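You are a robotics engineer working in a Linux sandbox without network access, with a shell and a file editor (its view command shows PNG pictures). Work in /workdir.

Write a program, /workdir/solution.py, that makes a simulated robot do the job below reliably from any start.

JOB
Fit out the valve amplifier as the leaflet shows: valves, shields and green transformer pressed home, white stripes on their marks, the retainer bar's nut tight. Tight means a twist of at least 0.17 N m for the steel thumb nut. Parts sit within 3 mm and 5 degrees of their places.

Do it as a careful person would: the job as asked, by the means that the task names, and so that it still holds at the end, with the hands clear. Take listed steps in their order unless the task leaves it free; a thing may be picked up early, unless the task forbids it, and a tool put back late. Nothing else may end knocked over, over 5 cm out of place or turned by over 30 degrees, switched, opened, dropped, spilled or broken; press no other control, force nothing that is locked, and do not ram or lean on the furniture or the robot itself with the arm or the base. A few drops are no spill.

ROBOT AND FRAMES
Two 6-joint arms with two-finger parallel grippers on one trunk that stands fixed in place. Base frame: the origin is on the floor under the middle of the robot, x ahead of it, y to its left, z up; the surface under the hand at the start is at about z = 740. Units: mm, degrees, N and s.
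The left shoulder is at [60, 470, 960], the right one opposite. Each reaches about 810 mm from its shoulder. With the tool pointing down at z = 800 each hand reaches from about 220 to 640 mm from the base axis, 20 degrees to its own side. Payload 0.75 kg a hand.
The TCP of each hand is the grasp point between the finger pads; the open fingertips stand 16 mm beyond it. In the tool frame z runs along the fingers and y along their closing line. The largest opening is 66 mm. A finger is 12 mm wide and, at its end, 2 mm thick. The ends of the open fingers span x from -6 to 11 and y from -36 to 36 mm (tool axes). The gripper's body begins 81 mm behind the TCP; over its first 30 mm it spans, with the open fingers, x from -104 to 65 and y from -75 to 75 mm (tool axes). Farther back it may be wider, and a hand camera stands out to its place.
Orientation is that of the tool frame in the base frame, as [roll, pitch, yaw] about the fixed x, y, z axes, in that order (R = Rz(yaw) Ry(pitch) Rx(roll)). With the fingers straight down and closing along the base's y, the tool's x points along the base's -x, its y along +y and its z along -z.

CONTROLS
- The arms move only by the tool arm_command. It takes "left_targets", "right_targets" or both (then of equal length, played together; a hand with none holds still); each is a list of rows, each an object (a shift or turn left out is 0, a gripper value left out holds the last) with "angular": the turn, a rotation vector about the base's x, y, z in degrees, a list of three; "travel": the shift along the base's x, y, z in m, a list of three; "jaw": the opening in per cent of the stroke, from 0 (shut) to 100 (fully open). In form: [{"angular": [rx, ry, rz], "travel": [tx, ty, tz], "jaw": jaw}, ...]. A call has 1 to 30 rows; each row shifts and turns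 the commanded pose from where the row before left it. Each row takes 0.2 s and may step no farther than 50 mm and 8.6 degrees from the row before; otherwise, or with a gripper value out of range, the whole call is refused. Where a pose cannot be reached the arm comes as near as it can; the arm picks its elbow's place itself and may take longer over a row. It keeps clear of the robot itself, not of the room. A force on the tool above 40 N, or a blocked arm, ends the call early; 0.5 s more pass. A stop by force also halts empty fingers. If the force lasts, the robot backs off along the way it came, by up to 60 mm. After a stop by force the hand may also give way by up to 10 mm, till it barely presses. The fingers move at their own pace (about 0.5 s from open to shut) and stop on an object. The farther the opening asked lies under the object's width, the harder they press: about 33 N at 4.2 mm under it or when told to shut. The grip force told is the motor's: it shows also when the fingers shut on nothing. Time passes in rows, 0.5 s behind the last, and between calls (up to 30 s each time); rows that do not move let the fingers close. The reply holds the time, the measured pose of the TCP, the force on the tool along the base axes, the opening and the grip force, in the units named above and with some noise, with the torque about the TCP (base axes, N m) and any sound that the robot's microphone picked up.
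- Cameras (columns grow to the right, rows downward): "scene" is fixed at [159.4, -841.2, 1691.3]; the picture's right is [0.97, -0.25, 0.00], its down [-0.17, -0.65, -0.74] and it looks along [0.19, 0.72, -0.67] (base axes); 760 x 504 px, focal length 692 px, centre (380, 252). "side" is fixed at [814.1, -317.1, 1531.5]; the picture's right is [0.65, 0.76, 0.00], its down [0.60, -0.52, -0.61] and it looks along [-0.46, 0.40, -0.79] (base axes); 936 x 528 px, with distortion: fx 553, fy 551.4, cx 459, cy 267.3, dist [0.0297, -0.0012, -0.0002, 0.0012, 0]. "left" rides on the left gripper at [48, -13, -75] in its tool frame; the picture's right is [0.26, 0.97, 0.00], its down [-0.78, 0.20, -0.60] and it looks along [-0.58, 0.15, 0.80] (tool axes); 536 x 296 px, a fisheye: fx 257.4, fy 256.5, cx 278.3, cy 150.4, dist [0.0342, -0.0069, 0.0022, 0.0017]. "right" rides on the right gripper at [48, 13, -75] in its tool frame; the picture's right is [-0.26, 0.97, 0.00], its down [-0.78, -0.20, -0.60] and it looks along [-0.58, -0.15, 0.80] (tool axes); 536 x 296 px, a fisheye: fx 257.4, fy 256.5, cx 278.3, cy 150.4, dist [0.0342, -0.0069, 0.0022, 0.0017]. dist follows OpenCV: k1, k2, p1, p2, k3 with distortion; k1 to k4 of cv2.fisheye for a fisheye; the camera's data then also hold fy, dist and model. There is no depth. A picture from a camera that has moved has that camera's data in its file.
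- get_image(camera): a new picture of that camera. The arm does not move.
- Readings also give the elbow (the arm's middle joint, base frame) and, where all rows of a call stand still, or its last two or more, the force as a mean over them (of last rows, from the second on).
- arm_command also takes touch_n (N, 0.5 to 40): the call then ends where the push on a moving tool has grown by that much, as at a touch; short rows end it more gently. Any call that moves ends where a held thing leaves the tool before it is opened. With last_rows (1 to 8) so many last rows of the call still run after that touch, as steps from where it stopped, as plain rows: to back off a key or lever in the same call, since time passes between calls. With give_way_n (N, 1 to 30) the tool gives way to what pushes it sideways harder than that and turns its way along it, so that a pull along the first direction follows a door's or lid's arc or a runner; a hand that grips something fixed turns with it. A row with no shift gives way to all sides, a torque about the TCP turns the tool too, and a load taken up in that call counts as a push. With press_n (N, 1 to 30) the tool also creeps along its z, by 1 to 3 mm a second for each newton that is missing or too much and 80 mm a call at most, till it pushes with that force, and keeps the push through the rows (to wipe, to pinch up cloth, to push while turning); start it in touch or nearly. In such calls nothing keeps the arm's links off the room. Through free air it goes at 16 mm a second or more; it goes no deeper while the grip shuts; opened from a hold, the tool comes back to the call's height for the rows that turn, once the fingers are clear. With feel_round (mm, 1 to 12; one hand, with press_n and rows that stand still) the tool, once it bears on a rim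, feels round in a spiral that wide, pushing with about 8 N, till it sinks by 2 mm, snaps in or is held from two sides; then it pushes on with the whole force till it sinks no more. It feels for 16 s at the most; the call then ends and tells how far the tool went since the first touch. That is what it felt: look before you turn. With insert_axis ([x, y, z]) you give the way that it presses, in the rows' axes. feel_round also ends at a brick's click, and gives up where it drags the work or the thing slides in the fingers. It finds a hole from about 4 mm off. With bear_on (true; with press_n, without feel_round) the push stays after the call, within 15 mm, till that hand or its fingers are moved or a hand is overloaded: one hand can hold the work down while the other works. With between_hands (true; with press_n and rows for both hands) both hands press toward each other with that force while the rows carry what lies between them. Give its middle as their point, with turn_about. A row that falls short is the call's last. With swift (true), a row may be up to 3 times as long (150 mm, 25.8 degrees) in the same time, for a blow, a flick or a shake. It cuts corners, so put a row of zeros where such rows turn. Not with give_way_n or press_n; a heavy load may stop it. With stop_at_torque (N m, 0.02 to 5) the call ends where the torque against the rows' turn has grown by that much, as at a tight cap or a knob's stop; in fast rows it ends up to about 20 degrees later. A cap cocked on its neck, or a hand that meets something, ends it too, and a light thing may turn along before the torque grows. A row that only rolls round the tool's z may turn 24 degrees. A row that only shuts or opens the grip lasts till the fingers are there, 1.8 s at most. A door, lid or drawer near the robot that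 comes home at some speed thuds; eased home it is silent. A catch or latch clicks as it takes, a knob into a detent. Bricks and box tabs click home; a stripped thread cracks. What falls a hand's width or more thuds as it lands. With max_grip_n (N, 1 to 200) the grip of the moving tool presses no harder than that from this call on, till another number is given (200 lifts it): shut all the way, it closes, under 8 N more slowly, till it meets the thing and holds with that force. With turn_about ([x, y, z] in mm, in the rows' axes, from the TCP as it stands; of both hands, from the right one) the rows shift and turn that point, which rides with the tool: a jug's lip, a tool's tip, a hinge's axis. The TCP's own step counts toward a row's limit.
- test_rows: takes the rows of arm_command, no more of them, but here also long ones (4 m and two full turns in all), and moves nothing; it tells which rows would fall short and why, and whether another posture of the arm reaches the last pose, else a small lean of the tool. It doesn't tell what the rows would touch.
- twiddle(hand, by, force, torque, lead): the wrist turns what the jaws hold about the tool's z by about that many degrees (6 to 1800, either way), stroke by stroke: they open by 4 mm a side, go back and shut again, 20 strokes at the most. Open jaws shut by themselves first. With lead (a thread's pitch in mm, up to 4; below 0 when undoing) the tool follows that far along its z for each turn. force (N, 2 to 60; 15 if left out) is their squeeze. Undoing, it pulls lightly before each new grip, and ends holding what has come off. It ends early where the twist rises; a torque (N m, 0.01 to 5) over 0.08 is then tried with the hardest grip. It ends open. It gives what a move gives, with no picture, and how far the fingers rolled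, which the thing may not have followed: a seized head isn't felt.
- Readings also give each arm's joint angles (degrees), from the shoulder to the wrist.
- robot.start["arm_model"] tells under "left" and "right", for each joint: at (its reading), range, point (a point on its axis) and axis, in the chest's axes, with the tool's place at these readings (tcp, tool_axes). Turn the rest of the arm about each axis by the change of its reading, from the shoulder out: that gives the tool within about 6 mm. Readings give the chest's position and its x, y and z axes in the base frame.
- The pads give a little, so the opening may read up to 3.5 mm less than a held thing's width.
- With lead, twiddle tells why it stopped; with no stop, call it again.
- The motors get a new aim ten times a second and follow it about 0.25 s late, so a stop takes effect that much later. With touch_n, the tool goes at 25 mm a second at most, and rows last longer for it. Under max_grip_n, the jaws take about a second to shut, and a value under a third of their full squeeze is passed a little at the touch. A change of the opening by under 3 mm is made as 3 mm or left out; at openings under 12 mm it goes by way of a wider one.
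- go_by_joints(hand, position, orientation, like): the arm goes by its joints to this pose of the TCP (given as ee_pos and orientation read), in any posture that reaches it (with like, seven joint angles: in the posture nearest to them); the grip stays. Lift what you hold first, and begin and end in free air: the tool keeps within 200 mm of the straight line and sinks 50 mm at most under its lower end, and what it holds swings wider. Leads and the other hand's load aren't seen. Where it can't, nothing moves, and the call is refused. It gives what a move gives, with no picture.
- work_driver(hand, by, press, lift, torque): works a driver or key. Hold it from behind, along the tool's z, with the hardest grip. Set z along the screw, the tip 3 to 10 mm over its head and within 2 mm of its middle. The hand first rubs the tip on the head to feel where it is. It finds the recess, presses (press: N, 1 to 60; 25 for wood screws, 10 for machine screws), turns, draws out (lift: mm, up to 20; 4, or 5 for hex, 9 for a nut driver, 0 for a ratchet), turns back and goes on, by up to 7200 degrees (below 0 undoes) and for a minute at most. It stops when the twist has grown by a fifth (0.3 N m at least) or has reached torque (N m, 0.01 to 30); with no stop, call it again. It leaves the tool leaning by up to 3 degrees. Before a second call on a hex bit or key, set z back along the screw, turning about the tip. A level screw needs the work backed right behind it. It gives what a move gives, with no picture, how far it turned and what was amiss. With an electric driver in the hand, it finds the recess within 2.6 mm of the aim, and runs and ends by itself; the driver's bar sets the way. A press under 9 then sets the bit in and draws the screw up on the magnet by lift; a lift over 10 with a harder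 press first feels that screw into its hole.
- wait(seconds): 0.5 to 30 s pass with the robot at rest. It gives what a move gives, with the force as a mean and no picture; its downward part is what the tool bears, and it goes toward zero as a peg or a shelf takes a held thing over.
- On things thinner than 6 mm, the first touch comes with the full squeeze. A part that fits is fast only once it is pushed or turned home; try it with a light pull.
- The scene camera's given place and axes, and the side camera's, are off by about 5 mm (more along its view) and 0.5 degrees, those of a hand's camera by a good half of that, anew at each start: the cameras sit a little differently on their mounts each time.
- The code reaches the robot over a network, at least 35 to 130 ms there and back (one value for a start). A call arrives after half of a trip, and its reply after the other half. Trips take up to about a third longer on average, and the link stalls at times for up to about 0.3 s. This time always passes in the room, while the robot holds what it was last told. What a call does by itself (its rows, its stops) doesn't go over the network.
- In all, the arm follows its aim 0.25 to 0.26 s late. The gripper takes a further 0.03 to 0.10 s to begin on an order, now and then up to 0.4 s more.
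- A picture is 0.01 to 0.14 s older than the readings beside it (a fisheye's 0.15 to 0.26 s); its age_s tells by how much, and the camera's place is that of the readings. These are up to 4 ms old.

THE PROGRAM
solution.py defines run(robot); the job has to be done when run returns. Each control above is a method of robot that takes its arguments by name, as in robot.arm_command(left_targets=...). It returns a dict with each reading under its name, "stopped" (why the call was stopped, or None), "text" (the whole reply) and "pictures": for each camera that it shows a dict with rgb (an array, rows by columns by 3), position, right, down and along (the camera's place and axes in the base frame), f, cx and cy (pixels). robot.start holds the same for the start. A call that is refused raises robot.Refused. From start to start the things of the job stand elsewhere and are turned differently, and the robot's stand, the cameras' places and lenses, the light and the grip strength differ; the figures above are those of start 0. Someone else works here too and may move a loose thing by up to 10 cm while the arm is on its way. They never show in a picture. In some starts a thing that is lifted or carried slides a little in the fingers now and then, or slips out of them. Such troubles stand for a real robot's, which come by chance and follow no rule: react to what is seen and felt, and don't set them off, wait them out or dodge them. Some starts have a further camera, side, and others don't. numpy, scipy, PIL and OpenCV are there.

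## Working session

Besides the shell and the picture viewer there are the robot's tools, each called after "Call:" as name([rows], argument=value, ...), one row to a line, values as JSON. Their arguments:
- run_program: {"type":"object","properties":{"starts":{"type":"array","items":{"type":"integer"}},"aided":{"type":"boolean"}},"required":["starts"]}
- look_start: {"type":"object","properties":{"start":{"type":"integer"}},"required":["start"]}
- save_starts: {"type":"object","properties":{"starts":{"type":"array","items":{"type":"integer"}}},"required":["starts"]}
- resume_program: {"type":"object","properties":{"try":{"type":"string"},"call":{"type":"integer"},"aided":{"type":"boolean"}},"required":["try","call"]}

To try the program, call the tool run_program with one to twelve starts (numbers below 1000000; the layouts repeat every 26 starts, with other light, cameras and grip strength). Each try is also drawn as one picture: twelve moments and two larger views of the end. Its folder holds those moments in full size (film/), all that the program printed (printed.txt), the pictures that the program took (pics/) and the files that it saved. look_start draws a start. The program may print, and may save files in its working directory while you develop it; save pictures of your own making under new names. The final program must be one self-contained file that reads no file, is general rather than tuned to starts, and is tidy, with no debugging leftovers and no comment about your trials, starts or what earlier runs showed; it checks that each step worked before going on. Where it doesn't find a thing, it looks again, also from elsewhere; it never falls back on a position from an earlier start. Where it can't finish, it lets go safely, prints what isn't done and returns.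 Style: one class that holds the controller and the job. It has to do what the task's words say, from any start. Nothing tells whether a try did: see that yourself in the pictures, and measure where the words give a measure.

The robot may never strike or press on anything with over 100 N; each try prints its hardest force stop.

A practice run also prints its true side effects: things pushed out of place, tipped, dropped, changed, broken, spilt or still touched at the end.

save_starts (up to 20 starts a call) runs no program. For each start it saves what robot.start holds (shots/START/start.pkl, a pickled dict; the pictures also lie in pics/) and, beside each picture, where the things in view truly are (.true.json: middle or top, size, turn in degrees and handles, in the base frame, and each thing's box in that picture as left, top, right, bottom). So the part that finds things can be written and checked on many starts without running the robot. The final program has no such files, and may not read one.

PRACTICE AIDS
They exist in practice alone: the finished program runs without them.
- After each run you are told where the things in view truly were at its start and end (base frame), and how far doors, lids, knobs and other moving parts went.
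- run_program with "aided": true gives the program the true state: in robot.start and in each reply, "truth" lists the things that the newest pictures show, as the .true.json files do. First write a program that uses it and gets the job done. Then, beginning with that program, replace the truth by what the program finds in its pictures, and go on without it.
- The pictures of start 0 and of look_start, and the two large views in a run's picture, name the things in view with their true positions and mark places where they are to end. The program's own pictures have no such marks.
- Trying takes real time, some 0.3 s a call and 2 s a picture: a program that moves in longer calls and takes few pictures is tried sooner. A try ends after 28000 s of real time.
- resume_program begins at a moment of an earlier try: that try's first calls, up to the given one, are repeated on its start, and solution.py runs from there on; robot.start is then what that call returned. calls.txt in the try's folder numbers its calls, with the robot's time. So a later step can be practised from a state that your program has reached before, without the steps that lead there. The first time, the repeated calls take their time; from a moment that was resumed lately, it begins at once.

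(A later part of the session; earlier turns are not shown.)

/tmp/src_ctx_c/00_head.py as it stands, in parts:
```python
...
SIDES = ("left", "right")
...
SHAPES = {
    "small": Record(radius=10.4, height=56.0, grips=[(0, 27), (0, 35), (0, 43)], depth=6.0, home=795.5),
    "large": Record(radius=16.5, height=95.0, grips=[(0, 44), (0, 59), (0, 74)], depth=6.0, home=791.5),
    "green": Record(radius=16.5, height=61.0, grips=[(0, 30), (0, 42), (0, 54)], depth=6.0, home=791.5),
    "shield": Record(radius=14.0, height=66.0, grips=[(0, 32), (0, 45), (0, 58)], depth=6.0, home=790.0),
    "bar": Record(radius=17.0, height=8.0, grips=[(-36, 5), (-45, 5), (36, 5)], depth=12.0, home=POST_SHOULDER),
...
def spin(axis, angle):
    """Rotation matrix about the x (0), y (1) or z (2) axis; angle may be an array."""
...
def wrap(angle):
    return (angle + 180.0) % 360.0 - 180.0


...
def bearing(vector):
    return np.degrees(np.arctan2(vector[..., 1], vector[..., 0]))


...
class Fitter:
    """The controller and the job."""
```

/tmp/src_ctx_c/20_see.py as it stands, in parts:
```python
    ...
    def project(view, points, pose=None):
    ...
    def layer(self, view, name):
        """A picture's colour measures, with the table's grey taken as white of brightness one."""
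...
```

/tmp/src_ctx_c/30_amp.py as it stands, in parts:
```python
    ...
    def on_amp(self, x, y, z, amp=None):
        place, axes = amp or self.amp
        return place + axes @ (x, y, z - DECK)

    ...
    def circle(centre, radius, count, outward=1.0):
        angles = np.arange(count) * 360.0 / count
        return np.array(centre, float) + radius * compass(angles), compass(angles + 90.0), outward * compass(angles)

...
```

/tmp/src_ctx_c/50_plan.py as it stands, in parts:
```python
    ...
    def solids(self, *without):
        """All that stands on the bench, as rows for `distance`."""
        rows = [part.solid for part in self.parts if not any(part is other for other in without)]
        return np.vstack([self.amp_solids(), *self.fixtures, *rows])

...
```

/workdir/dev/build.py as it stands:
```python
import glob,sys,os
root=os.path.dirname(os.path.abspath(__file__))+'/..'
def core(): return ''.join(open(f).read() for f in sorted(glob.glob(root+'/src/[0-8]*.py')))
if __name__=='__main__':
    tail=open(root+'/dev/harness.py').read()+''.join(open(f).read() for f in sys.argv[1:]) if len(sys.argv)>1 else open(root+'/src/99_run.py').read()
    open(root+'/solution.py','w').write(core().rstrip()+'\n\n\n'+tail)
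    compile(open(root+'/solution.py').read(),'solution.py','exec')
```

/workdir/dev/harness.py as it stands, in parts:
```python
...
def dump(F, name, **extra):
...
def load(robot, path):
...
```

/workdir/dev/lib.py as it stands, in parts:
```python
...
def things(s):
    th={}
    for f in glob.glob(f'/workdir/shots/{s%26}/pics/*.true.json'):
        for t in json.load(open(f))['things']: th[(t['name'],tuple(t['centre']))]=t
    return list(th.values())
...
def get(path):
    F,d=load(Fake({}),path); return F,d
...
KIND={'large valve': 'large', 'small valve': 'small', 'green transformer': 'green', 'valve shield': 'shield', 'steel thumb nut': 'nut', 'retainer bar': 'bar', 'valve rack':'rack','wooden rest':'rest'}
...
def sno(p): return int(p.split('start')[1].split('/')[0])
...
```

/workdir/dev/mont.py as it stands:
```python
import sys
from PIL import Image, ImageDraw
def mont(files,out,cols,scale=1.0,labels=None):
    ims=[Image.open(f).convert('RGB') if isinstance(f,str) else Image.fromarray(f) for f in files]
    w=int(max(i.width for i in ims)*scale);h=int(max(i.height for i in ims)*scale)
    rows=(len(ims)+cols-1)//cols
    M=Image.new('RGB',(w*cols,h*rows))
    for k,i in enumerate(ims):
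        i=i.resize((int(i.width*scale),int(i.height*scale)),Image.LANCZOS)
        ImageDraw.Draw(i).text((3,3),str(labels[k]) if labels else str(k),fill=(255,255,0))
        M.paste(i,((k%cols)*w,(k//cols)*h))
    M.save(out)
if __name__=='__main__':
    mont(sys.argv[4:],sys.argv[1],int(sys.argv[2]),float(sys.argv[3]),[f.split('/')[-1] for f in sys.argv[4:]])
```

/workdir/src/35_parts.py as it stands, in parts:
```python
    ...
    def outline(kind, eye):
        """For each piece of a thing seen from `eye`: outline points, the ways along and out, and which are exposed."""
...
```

```bash
cd /workdir/dev; export PYTHONPATH=$PYTHONPATH:.; grep "^dump" ../runs/047_start40/printed.txt; grep -v "^dump\|settle\|regrip\|swivel" ../runs/047_start40/printed.txt | cut -c1-220 | tail -n +191; cat > vz.py <<'EOF'
from lib import *
# zoomed crops of logged views: run/dump:idx ...
ims=[];lab=[]; cache={}
for a in sys.argv[2:]:
    p,i=a.split(':')
    if p not in cache: cache={p:get(glob.glob('/workdir/runs/'+p+'.pkl')[0])}
    F,d=cache[p]
    for j in i.split(','):
        v=d['views'][int(j)]; kind,foot,frame=v.held; c=foot+frame[:,2]*SHAPES[kind].height/2
        uv=F.project(v,c[None])[0]; h=int(max(45,1.0*SHAPES[kind].height*257/np.linalg.norm(c-v.place))); k=440/(2*h)
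        M=np.array([[k,0,220-k*uv[0]],[0,k,220-k*uv[1]]]); im=cv2.warpAffine((255*np.clip(v.rgb/240,0,1)**.75).astype(np.uint8),M,(440,440),flags=cv2.INTER_CUBIC)
        E=Fitter.outline(kind,(v.place-foot)@frame)
        for q in np.vstack([Fitter.project(v,foot+p_[x]@frame.T) for p_,_,_,x in E]): cv2.circle(im,tuple(np.rint(M@[*q,1]).astype(int).tolist()),1,(255,0,255),-1)
        ims.append(im); lab.append(p.split('/')[-1]+':'+j)
mont(ims,'/tmp/m.png',int(sys.argv[1]),1,lab)
EOF
python3 vz.py 4 047_start40/m4:0 047_start40/m5:28,29,30,31,32 047_start40/m6:0,1 047_start40/m8:0,1,2,3
```

```text
dump survey call 67 t 80.1
dump m0 call 67 t 80.1
dump m1 call 207 t 317.8
dump m2 call 233 t 360.7
dump m3 call 307 t 462.4
dump m4 call 313 t 490.7
dump m5 call 408 t 635.2
dump m6 call 439 t 674.7
dump m7 call 497 t 749.2
dump m8 call 535 t 811.7
dump m9 call 554 t 834.0
dump m10 call 565 t 849.8
dump m11 call 601 t 900.9
dump m12 call 607 t 928.8
dump m13 call 644 t 984.1
dump m14 call 681 t 1030.8
  #610 confirm(0) v0 score 0.60 moved [3.5,6.3,-1.8] z 749.6 tilt [-54.4,17.8]
  #614 confirm(0) v1 score 0.55 moved [-0.2,0.2,-0.] z 749.5 tilt [-54.8,16.7]
  #617 inspect(1) v2 share 0.48/0.50 change [0.2,-0.3,-1.,0.3,0.] gap 19.5
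  #620 inspect(1) v3 share 0.33/0.50 change [0.,0.4,0.1,-0.2,0.] gap 19.5
  #620 sight_again(0) fit 0.50 share 0.62 n 104 off [-1.5,-1.3,-0.1] [0.1,0.5,-0.] | true-est (tool x,y,z) [2.2,2.1,4.1] tilt 177 est [-0.4,-0.2]
  #622 inspect(1) v4 share 0.52/0.40 change [0.1,-0.4,-0.5,0.3,0.] gap 19.3
  #622 sight_again(0) fit 0.40 share 0.64 n 167 off [-1.6,-1.5,-0.5] [0.,0.9,-0.2] | true-est (tool x,y,z) [2.2,2.3,3.7] tilt 177 est [0.5,-0.8]
  #624 aim_over(1) [0.4,1.2,5.7]
  #627 touch_down(3) [-0.8,-0.8,0.1]
  #630 touch_down(3) [0.8,1.1,1.6]
  #634 touch_down(4) [0.8,0.9,0.8]
   STOPPED 642 stopped in row 3 (right hand): the force on the tool passed its limit at 40 N (the reading
  #642 press(8) False [1.5,2.2,-3.4] turn 98.7 from 98.9
  advance raised: the small valve did not snap in
small valve: the small valve did not snap in
  #644 inspect(1) v5 share 0.43/0.45 change [0.1,0.5,-0.4,0.,-0.] gap 19.5
  #646 inspect(1) v0 share 0.43/0.45 change [0.,0.4,-0.2,-0.1,0.] gap 19.5
  #646 sight_again(0) fit 0.45 share 0.64 n 108 off [-1.5,-2.3,-1.6] [0.,0.8,0.3] | true-est (tool x,y,z) [2.6,1.8,2.4] tilt 169 est [2.4,-13.3]
  #648 inspect(1) v1 share 0.48/0.45 change [-0.1,-0.2,0.6,0.,-0.] gap 19.5
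  #648 sight_again(0) fit 0.45 share 0.66 n 185 off [-1.5,-2.1,-1.5] [-0.,0.3,0.2] | true-est (tool x,y,z) [3.,2.3,1.9] tilt 178 est [0.2,0.4]
  #657 aim_over(5) [0.8,1.8,7.1]
  #662 touch_down(5) [-0.2,0.2,1.4]
  #669 seek(7) True [0.5,1.9,-5.1]
  #671 touch_down(2) [0.6,0.5,1.3]
  #673 touch_down(2) [-0.,0.2,1.8]
   STOPPED 679 stopped in row 3 (right hand): the force on the tool passed its limit at 40 N (the reading
  #679 press(6) False [0.6,1.,-0.] turn 98.0 from 98.3
  advance raised: the small valve did not snap in
small valve: the small valve did not snap in
  #681 inspect(1) v2 share 0.52/0.70 change [-0.,0.9,0.,-0.4,-0.] gap 19.3
Traceback (most recent call last):
  File "solution.py", line 2325, in run
    F.work()
    ~~~~~~^^
  File "solution.py", line 2018, in work
    self.advance(*step)
    ~~~~~~~~~~~~^^^^^^^
  File "solution.py", line 2223, in g
    n = getattr(self.robot, 'n', 0); st = before(self, *a, **k) if before else None
                                          ~~~~~~^^^^^^^^^^^^^^^
  File "solution.py", line 2279, in pre
    if sum(F.failures.values()) > Log.cap: raise RuntimeError('cap')
                                           ^^^^^^^^^^^^^^^^^^^^^^^^^
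RuntimeError: cap
  #683 inspect(1) v3 share 0.43/0.60 change [0.1,0.5,-0.5,-0.2,0.] gap 19.3
  #687 inspect(1) v4 share 0.43/0.60 change [0.1,0.5,-0.6,-0.2,-0.] gap 19.3
  #690 touch_down(2) [7.6,3.3,46.6]
END {('small', (26.0, -41.0)): 2, ('small', (-26.0, -41.0)): 2, ('small', (-78.0, -41.0)): 3} left [('small', (-78.0, -41.0)), ('shield', (26.0, -41.0)), ('shield', (-78.0, -41.0)), ('shield', (-26.0, -41.0)), ('bar', (3
```

View /tmp/m.png

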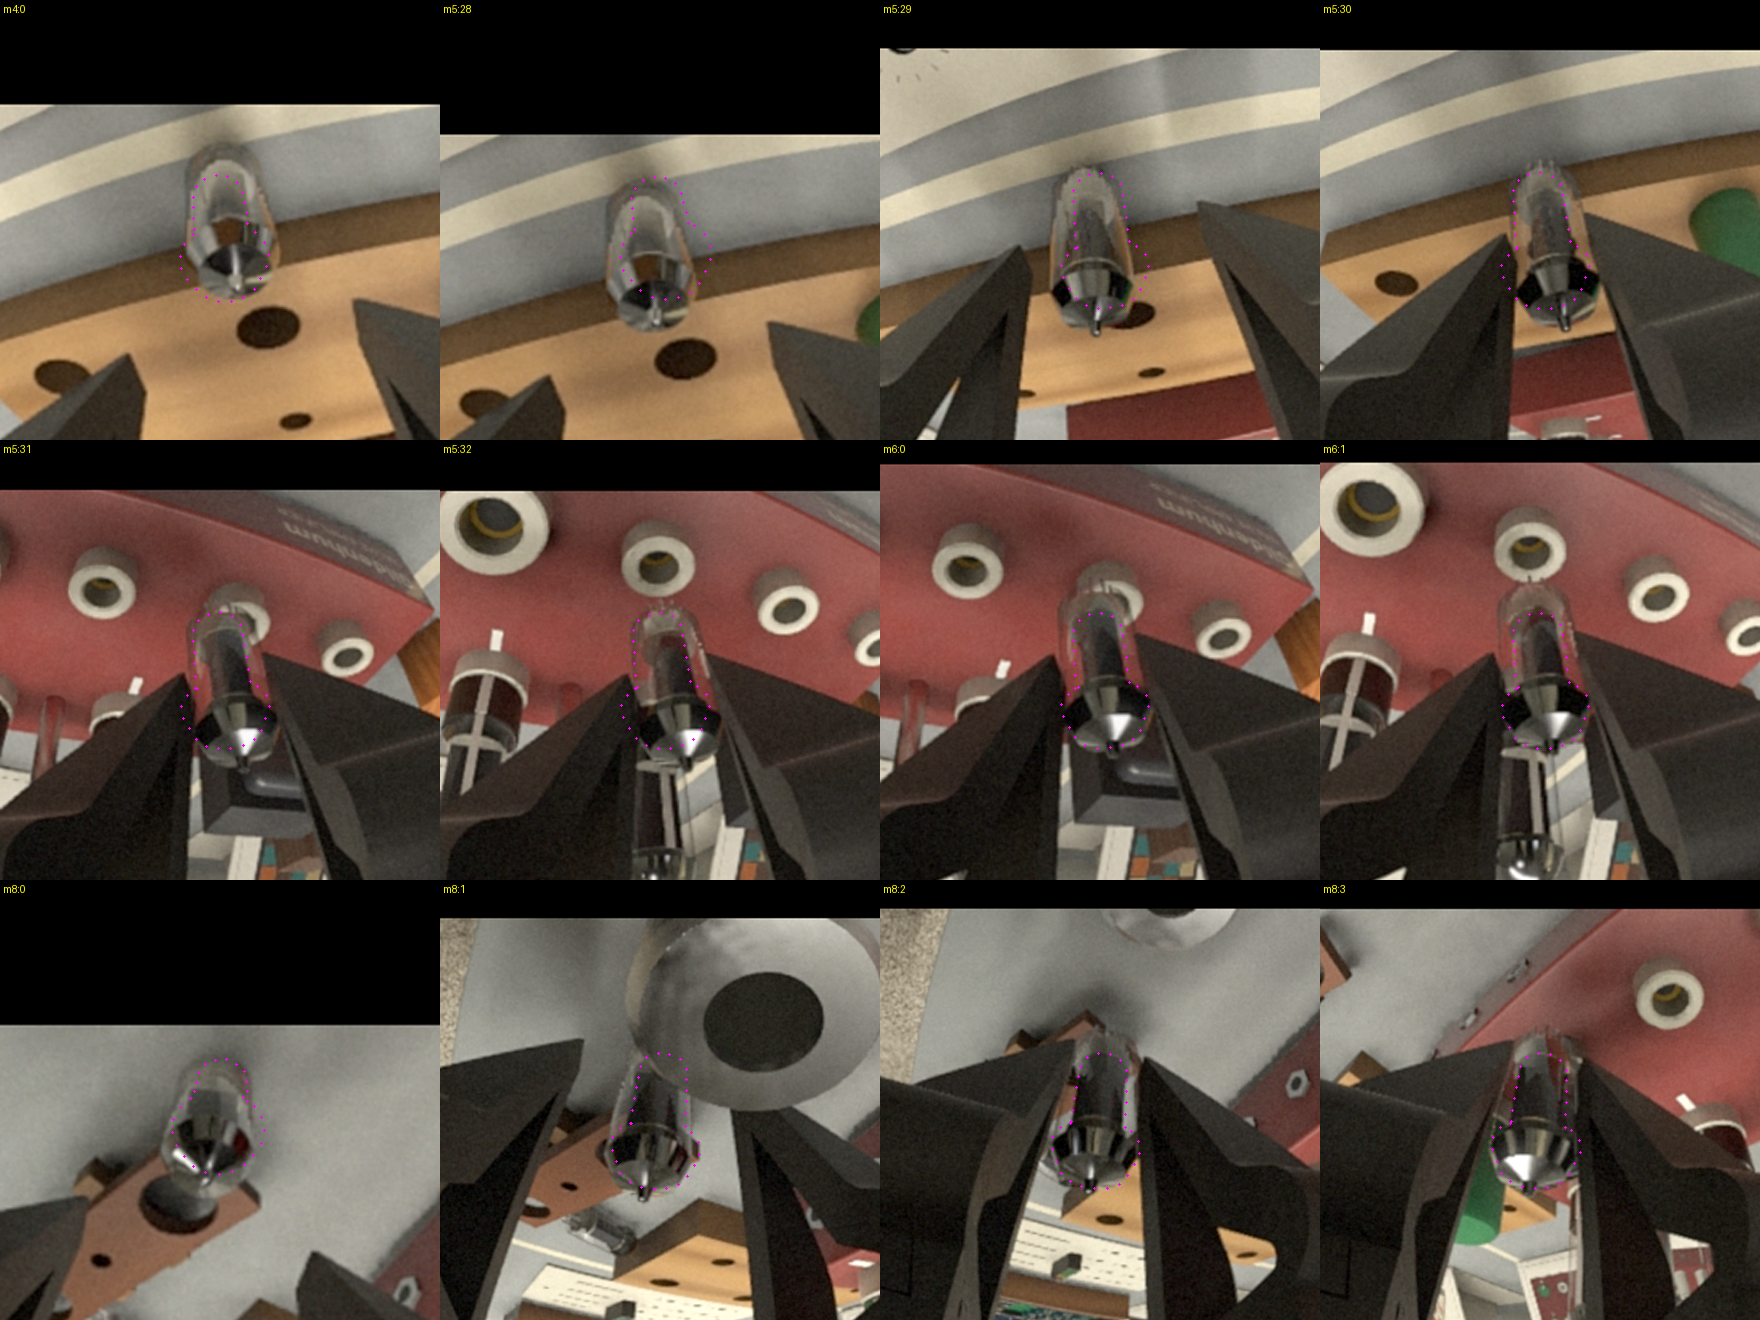

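```bash
cd /workdir/dev; export PYTHONPATH=$PYTHONPATH:.; cat /tmp/f1.txt /tmp/f2.txt | cut -c1-300; ls ../runs | tr '\n' ' '; du -sh ../runs; df -h /workdir | tail -1
```

```text
0 52s yaw-93 WORST 4.4 >laR 10/25 | >laR 9/35 | laL 10/25 | smR 8/45 | laR 7/35 | grR 10/15 | smR 9/30 | smL 11/15 | shL 9/15 | shL 9/15 | shL 9/15 | baL 6/30 | nuL 4/25
1 146s yaw76 WORST -0.6 smL 9/40 | smL 10/15 | >sm_R_ -1/125 | >shR 12/15 | >sm_L_ 6/95 | sm_L 7/70 | >laR 11/15 | >grR 9/35 | grL 9/5 | laL 7/40 | laL 11/15 | shL 9/10 | shL 9/20 | shL 9/15 | baL 6/15 | nuL 7/0
2 38s yaw-89 WORST 5.9 laR 8/40 | grL 9/-5 | smL 9/20 | smL 10/10 | smL 10/15 | laL 9/35 | shL 8/30 | shL 9/15 | shL 9/15 | baL 6/15 | nuL 6/10
3 64s yaw-89 WORST -11.2 >grR 3/55 | laR 7/45 | grR 10/25 | >smR 10/40 | >smR 9/40 | smL 9/45 | smL 10/0 | smL -2/25 | laL 10/20 | shL 9/15 | shL 9/15 | shL 9/15 | baL 6/30 | >nuL -11/20 | nuL 5/25
4 179s yaw-89 WORST 2.9 smL 11/15 | >laR 10/35 | smR 3/50 | >laR 10/30 | >shR 11/15 | >sm_R_ 6/85 | sm_R 3/60 | grR 11/15 | >laR 10/20 | laL 9/20 | laR 10/20 | shR 9/15 | shL 9/15 | shL 9/15 | baR 6/30 | nuR 4/25
5 40s yaw88 WORST 4.8 >grR 9/25 | grL 9/30 | smR 9/45 | smR 9/20 | smR 10/10 | laR 10/20 | laL 9/20 | shR 7/40 | shR 9/30 | shR 9/30 | baR 6/20 | nuR 5/25
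13 39s yaw-86 WORST 3.6 >laR 8/20 | laL 7/40 | laR 8/40 | smR 10/25 | grR 10/15 | smL 10/20 | smL 10/20 | shR 9/20 | shL 9/15 | shL 9/15 | baL 5/50 | >nuL 4/15 | nuR 4/35
14 64s yaw-82 WORST 2.7 laR 8/40 | >laR 4/60 | laL 7/40 | smR 10/20 | grR 10/15 | smL 10/15 | >sm_R 3/65 | smR 7/60 | shL 9/20 | shL 9/15 | shL 9/15 | >baR 3/10 | baL 3/35 | nuR 3/40
15 107s yaw-174 WORST -1.2 >laR 6/20 | laR 4/40 | >smR 8/15 | smL 8/45 | smL 5/60 | sm_R -1/75 | grR 9/40 | laR 11/20 | >shR 5/30 | shL 4/45 | shL 8/40 | shL 8/30 | baR 6/25 | nuR 4/30
16 50s yaw-176 WORST 3.3 >laR 4/45 | >laR 4/10 | laL 3/50 | >smR 10/30 | smL 9/35 | smL 10/25 | smL 8/-10 | laL 10/30 | grL 10/15 | shL 8/35 | shL 9/25 | shL 9/15 | baL 6/40 | nuL 4/35
17 58s yaw-174 WORST 6.2 laL 7/20 | >smR 11/35 | >sm_R 8/50 | smL 10/10 | smL 9/5 | smL 7/40 | grL 9/-5 | laR 10/40 | shL 9/15 | shL 9/5 | shL 9/15 | baL 6/15 | nuL 6/10
18 108s yaw-88 WORST 3.0 laL 7/35 | grL 11/15 | smL 10/15 | >smR 3/60 | smL 10/15 | >baL 7/0 | sm_L 4/-70 | laL 8/40 | shL 8/15 | shL 9/15 | >shR 6/50 | shL 9/15 | baL 6/5 | nuL 7/5
19 42s yaw-90 WORST 3.3 >shR 3/40 | laR 7/30 | smR 11/15 | smR 10/10 | smL 10/15 | grR 10/20 | laR 11/15 | shR 9/15 | shL 9/15 | shL 9/15 | baR 6/15 | nuR 6/15
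20 43s yaw-94 WORST 3.0 smR 9/40 | laR 8/40 | grR 10/15 | smL 11/15 | >smR 3/-15 | smL 11/15 | >laR 10/15 | laL 10/15 | shL 8/20 | shL 9/15 | shL 9/15 | baL 6/20 | nuL 5/20
21 40s yaw-90 WORST 4.2 smL 4/25 | grR 11/15 | laR 10/30 | smL 9/25 | smL 10/15 | >laR 9/50 | laL 10/15 | shL 9/15 | shL 9/15 | shL 9/15 | baL 6/20 | nuL 5/20
22 36s yaw-90 WORST 6.2 laR 7/45 | grR 6/50 | smL 7/10 | smL 9/35 | smL 10/5 | laL 9/35 | shL 9/15 | shL 9/15 | shL 9/15 | baL 6/15 | nuL 7/5
002_start1 004_start0 005_start0 006_start0 006_start1 007_start0 007_start1 007_start4 007_start6 008_start0 009_start0 010_start0 011_start0 012_start0 013_start0 014_start0 015_start0 016_start0 017_start0 018_start0 019_start0 020_start0 021_start0 022_start0 023_start0 024_start0 025_start0 026_start0 027_start0 028_start0 029_start0 030_start0 031_start0 031_start1 031_start2 031_start3 031_start4 031_start5 032_start10 032_start14 032_start15 032_start16 032_start17 032_start18 032_start6 032_start7 033_start0 034_start0 035_start0 036_start0 037_start0 038_start0 039_start0 040_start0 041_start0 042_start0 043_start0 044_start0 044_start1 044_start2 044_start3 044_start4 044_start5 044_start7 044_start8 045_start4 046_start4 047_start27 047_start29 047_start30 047_start31 047_start35 047_start36 047_start37 047_start38 047_start40 7.8G	../runs
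/dev/vda        252G  9.4G   72G  12% /
```

```bash
cd /workdir/dev; export PYTHONPATH=$PYTHONPATH:.; cat > mkset.py <<'EOF'
from lib import *
import re
# collects logged close views with the true pose of the part in question
out=[]
pats=sys.argv[2:]
for run in sorted(sum((glob.glob('/workdir/runs/'+p) for p in pats),[])):
    for f in sorted(glob.glob(run+'/m*.pkl'),key=lambda p:int(re.findall(r'm(\d+)',p)[-1])):
        try: F,d=get(f)
        except Exception as e: print(f,e); continue
        V=d.get('views') or []; ims=[(n,r) for n,name,kw,r in d['log'] if name=='get_image' and kw['camera'] in SIDES]
        if len(ims)!=len(V): continue
        s=sno(run+'/'); a0=[t for t in things(s) if t['name']=='valve amplifier'][0]
        for j,(v,(n,r)) in enumerate(zip(V,ims)):
            if not getattr(v,'held',None) or not r.get('truth') or len(V)>24 and j<len(V)-8: continue
            kind,foot,frame=v.held; a=([t for t in r['truth'] if t['name']=='valve amplifier'] or [a0])[0]
            dy=wrap(bearing(F.amp[1][:,0])-a['yaw']); R=spin(2,dy*.5); c=foot+frame[:,2]*SHAPES[kind].height/2
            T=[(F.on_amp(0,1,0)*(1,1,0)+R@(np.array(t['centre'],float)-[*a['centre'][:2],0]),t) for t in r['truth'] if KIND.get(t['name'])==kind]
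            if not T: continue
            tc,t=min(T,key=lambda e:np.linalg.norm(e[0]-c))
            if np.linalg.norm(tc-c)>25: continue
            arm=Record(side=v.arm.side,error=v.arm.error.copy(),mount=v.arm.mount,grey=v.arm.grey,holds=None)
            w=Record(**{**vars(v),'arm':arm,'layers':{}}); F.layer(v,'grey'); w.grey=F.layer(v,'grey')
            out.append(Record(view=w,kind=kind,foot=foot,frame=frame,true=tc,t=t,tag=f'{run.split("/")[-1]}/{os.path.basename(f)[:-4]}:{j}',gripped=v.gap<2*SHAPES[kind].radius+2,start=s,solids=F.solids(*[p for p in F.parts if p.kind==kind and np.linalg.norm(p.foot-foot)<40 or p.seat]),middle=F.middle))
    print(run,len(out),flush=True)
pickle.dump(out,open(sys.argv[1],'wb'))
from collections import Counter
print(Counter((e.kind,e.gripped) for e in out))
EOF
python3 mkset.py /tmp/set.pkl '04[1-7]_start*'
```

```text
Traceback (most recent call last):
  File "/workdir/dev/mkset.py", line 23, in <module>
    out.append(Record(view=w,kind=kind,foot=foot,frame=frame,true=tc,t=t,tag=f'{run.split("/")[-1]}/{os.path.basename(f)[:-4]}:{j}',gripped=v.gap<2*SHAPES[kind].radius+2,start=s,solids=F.solids(*[p for p in F.parts if p.kind==kind and np.linalg.norm(p.foot-foot)<40 or p.seat]),middle=F.middle))
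                                                                                                                                                                                                                                                                             ^^^^^^
AttributeError: 'types.SimpleNamespace' object has no attribute 'seat'
```

```bash
cd /workdir/dev; export PYTHONPATH=$PYTHONPATH:.; sed -i 's/        V=d.get(.views.) or \[\];/        upgrade(F); V=d.get("views") or [];/' mkset.py; python3 mkset.py /tmp/set.pkl '04[1-7]_start*'; ls -la /tmp/set.pkl; cat /tmp/f1.txt /tmp/f2.txt | cut -c1-300 | grep -E "^(6|7|8|9|10|11|12|23|24|25) "
```

```text
/workdir/runs/041_start0 5
/workdir/runs/042_start0 10
/workdir/runs/043_start0 10
/workdir/runs/044_start0 88
/workdir/runs/044_start1 98
/workdir/runs/044_start2 186
/workdir/runs/044_start3 261
/workdir/runs/044_start4 306
/workdir/runs/044_start5 372
/workdir/runs/044_start7 465
/workdir/runs/044_start8 555
/workdir/runs/045_start4 555
/workdir/runs/046_start4 555
/workdir/runs/047_start27 616
/workdir/runs/047_start29 691
/workdir/runs/047_start30 778
/workdir/runs/047_start31 854
/workdir/runs/047_start35 933
/workdir/runs/047_start36 1022
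/workdir/runs/047_start37 1146
/workdir/runs/047_start38 1222
/workdir/runs/047_start40 1292
Counter({('large', True): 304, ('small', True): 192, ('shield', True): 172, ('large', False): 123, ('small', False): 122, ('green', True): 111, ('shield', False): 103, ('green', False): 52, ('nut', True): 32, ('bar', True): 30, ('nut', False): 28, ('bar', False): 23})
-rw-r--r-- 1 agent agent 618428227 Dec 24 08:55 /tmp/set.pkl
6 160s yaw-85 WORST -20.6 >laL -3/40 | laL 5/35 | grL 10/35 | >sm_R 4/70 | smL 10/25 | >sm_R 3/60 | smL 10/15 | >sm_R_ -21/130 | >sm_R 6/65 | smL 10/15 | laL 10/20 | shL 9/15 | shL 9/15 | shL 9/15 | baL 6/30 | nuL 5/25
23 42s yaw-90 WORST 5.0 smR 10/20 | grR 11/15 | laR 9/35 | smR 8/50 | smL 9/15 | >laL 6/45 | laL 10/15 | shL 9/15 | shL 9/15 | shL 9/15 | baL 6/20 | nuL 5/20
24 49s yaw-97 WORST 3.0 >laR 5/30 | >laR 5/40 | laL 5/40 | laR 7/35 | smR 10/30 | smL 10/20 | grR 10/20 | >smR 11/15 | smL 10/15 | shR 8/30 | shL 9/25 | shL 9/15 | baR 5/50 | nuR 3/45
```

```bash
cd /workdir/dev; export PYTHONPATH=$PYTHONPATH:.; cat > ds.py <<'EOF'
from lib import *
def split():
    S=pickle.load(open('/tmp/set.pkl','rb'))
    for k in SHAPES: pickle.dump([e for e in S if e.kind==k],open(f'/workdir/dev/set_{k}.pkl','wb'))
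def data(k):
    S=pickle.load(open(f'/workdir/dev/set_{k}.pkl','rb'))
    for e in S: e.view.layers={'grey':e.view.grey}
    return S
def crop(e,foot,frame,size=230,model=True,col=(255,0,255),c=None):
    v=e.view; kind=e.kind; c=e.true if c is None else c
    uv=Fitter.project(v,c[None])[0]; h=.55*max(SHAPES[kind].height,2*SHAPES[kind].radius,112*(kind=='bar'))*257/np.linalg.norm(c-v.place)+5; k=size/(2*h)
    M=np.array([[k,0,size/2-k*uv[0]],[0,k,size/2-k*uv[1]]]); im=cv2.warpAffine((255*np.clip(v.rgb/240,0,1)**.75).astype(np.uint8),M,(size,size),flags=cv2.INTER_CUBIC)
    if model:
        E=Fitter.outline(kind,(v.place-foot)@frame)
        for q in np.vstack([Fitter.project(v,foot+p_[x]@frame.T) for p_,_,_,x in E]): cv2.circle(im,tuple(np.rint(M@[*q,1]).astype(int).tolist()),1,col,-1)
    return im
F=Fitter.__new__(Fitter); F.outlines={}; F.middle=0
if __name__=='__main__': split()
EOF
python3 ds.py; rm /tmp/set.pkl; cat > t24.py <<'EOF'
from ds import *
S=[e for e in data('small') if not e.gripped and e.t['tilt']<10]
print(len(S)); S=S[::2][:56]
mont([crop(e,e.foot,e.frame,model=False) for e in S],'/tmp/m.png',8,1,[e.tag[9:] for e in S])
EOF
python3 t24.py
```

```text
108
```

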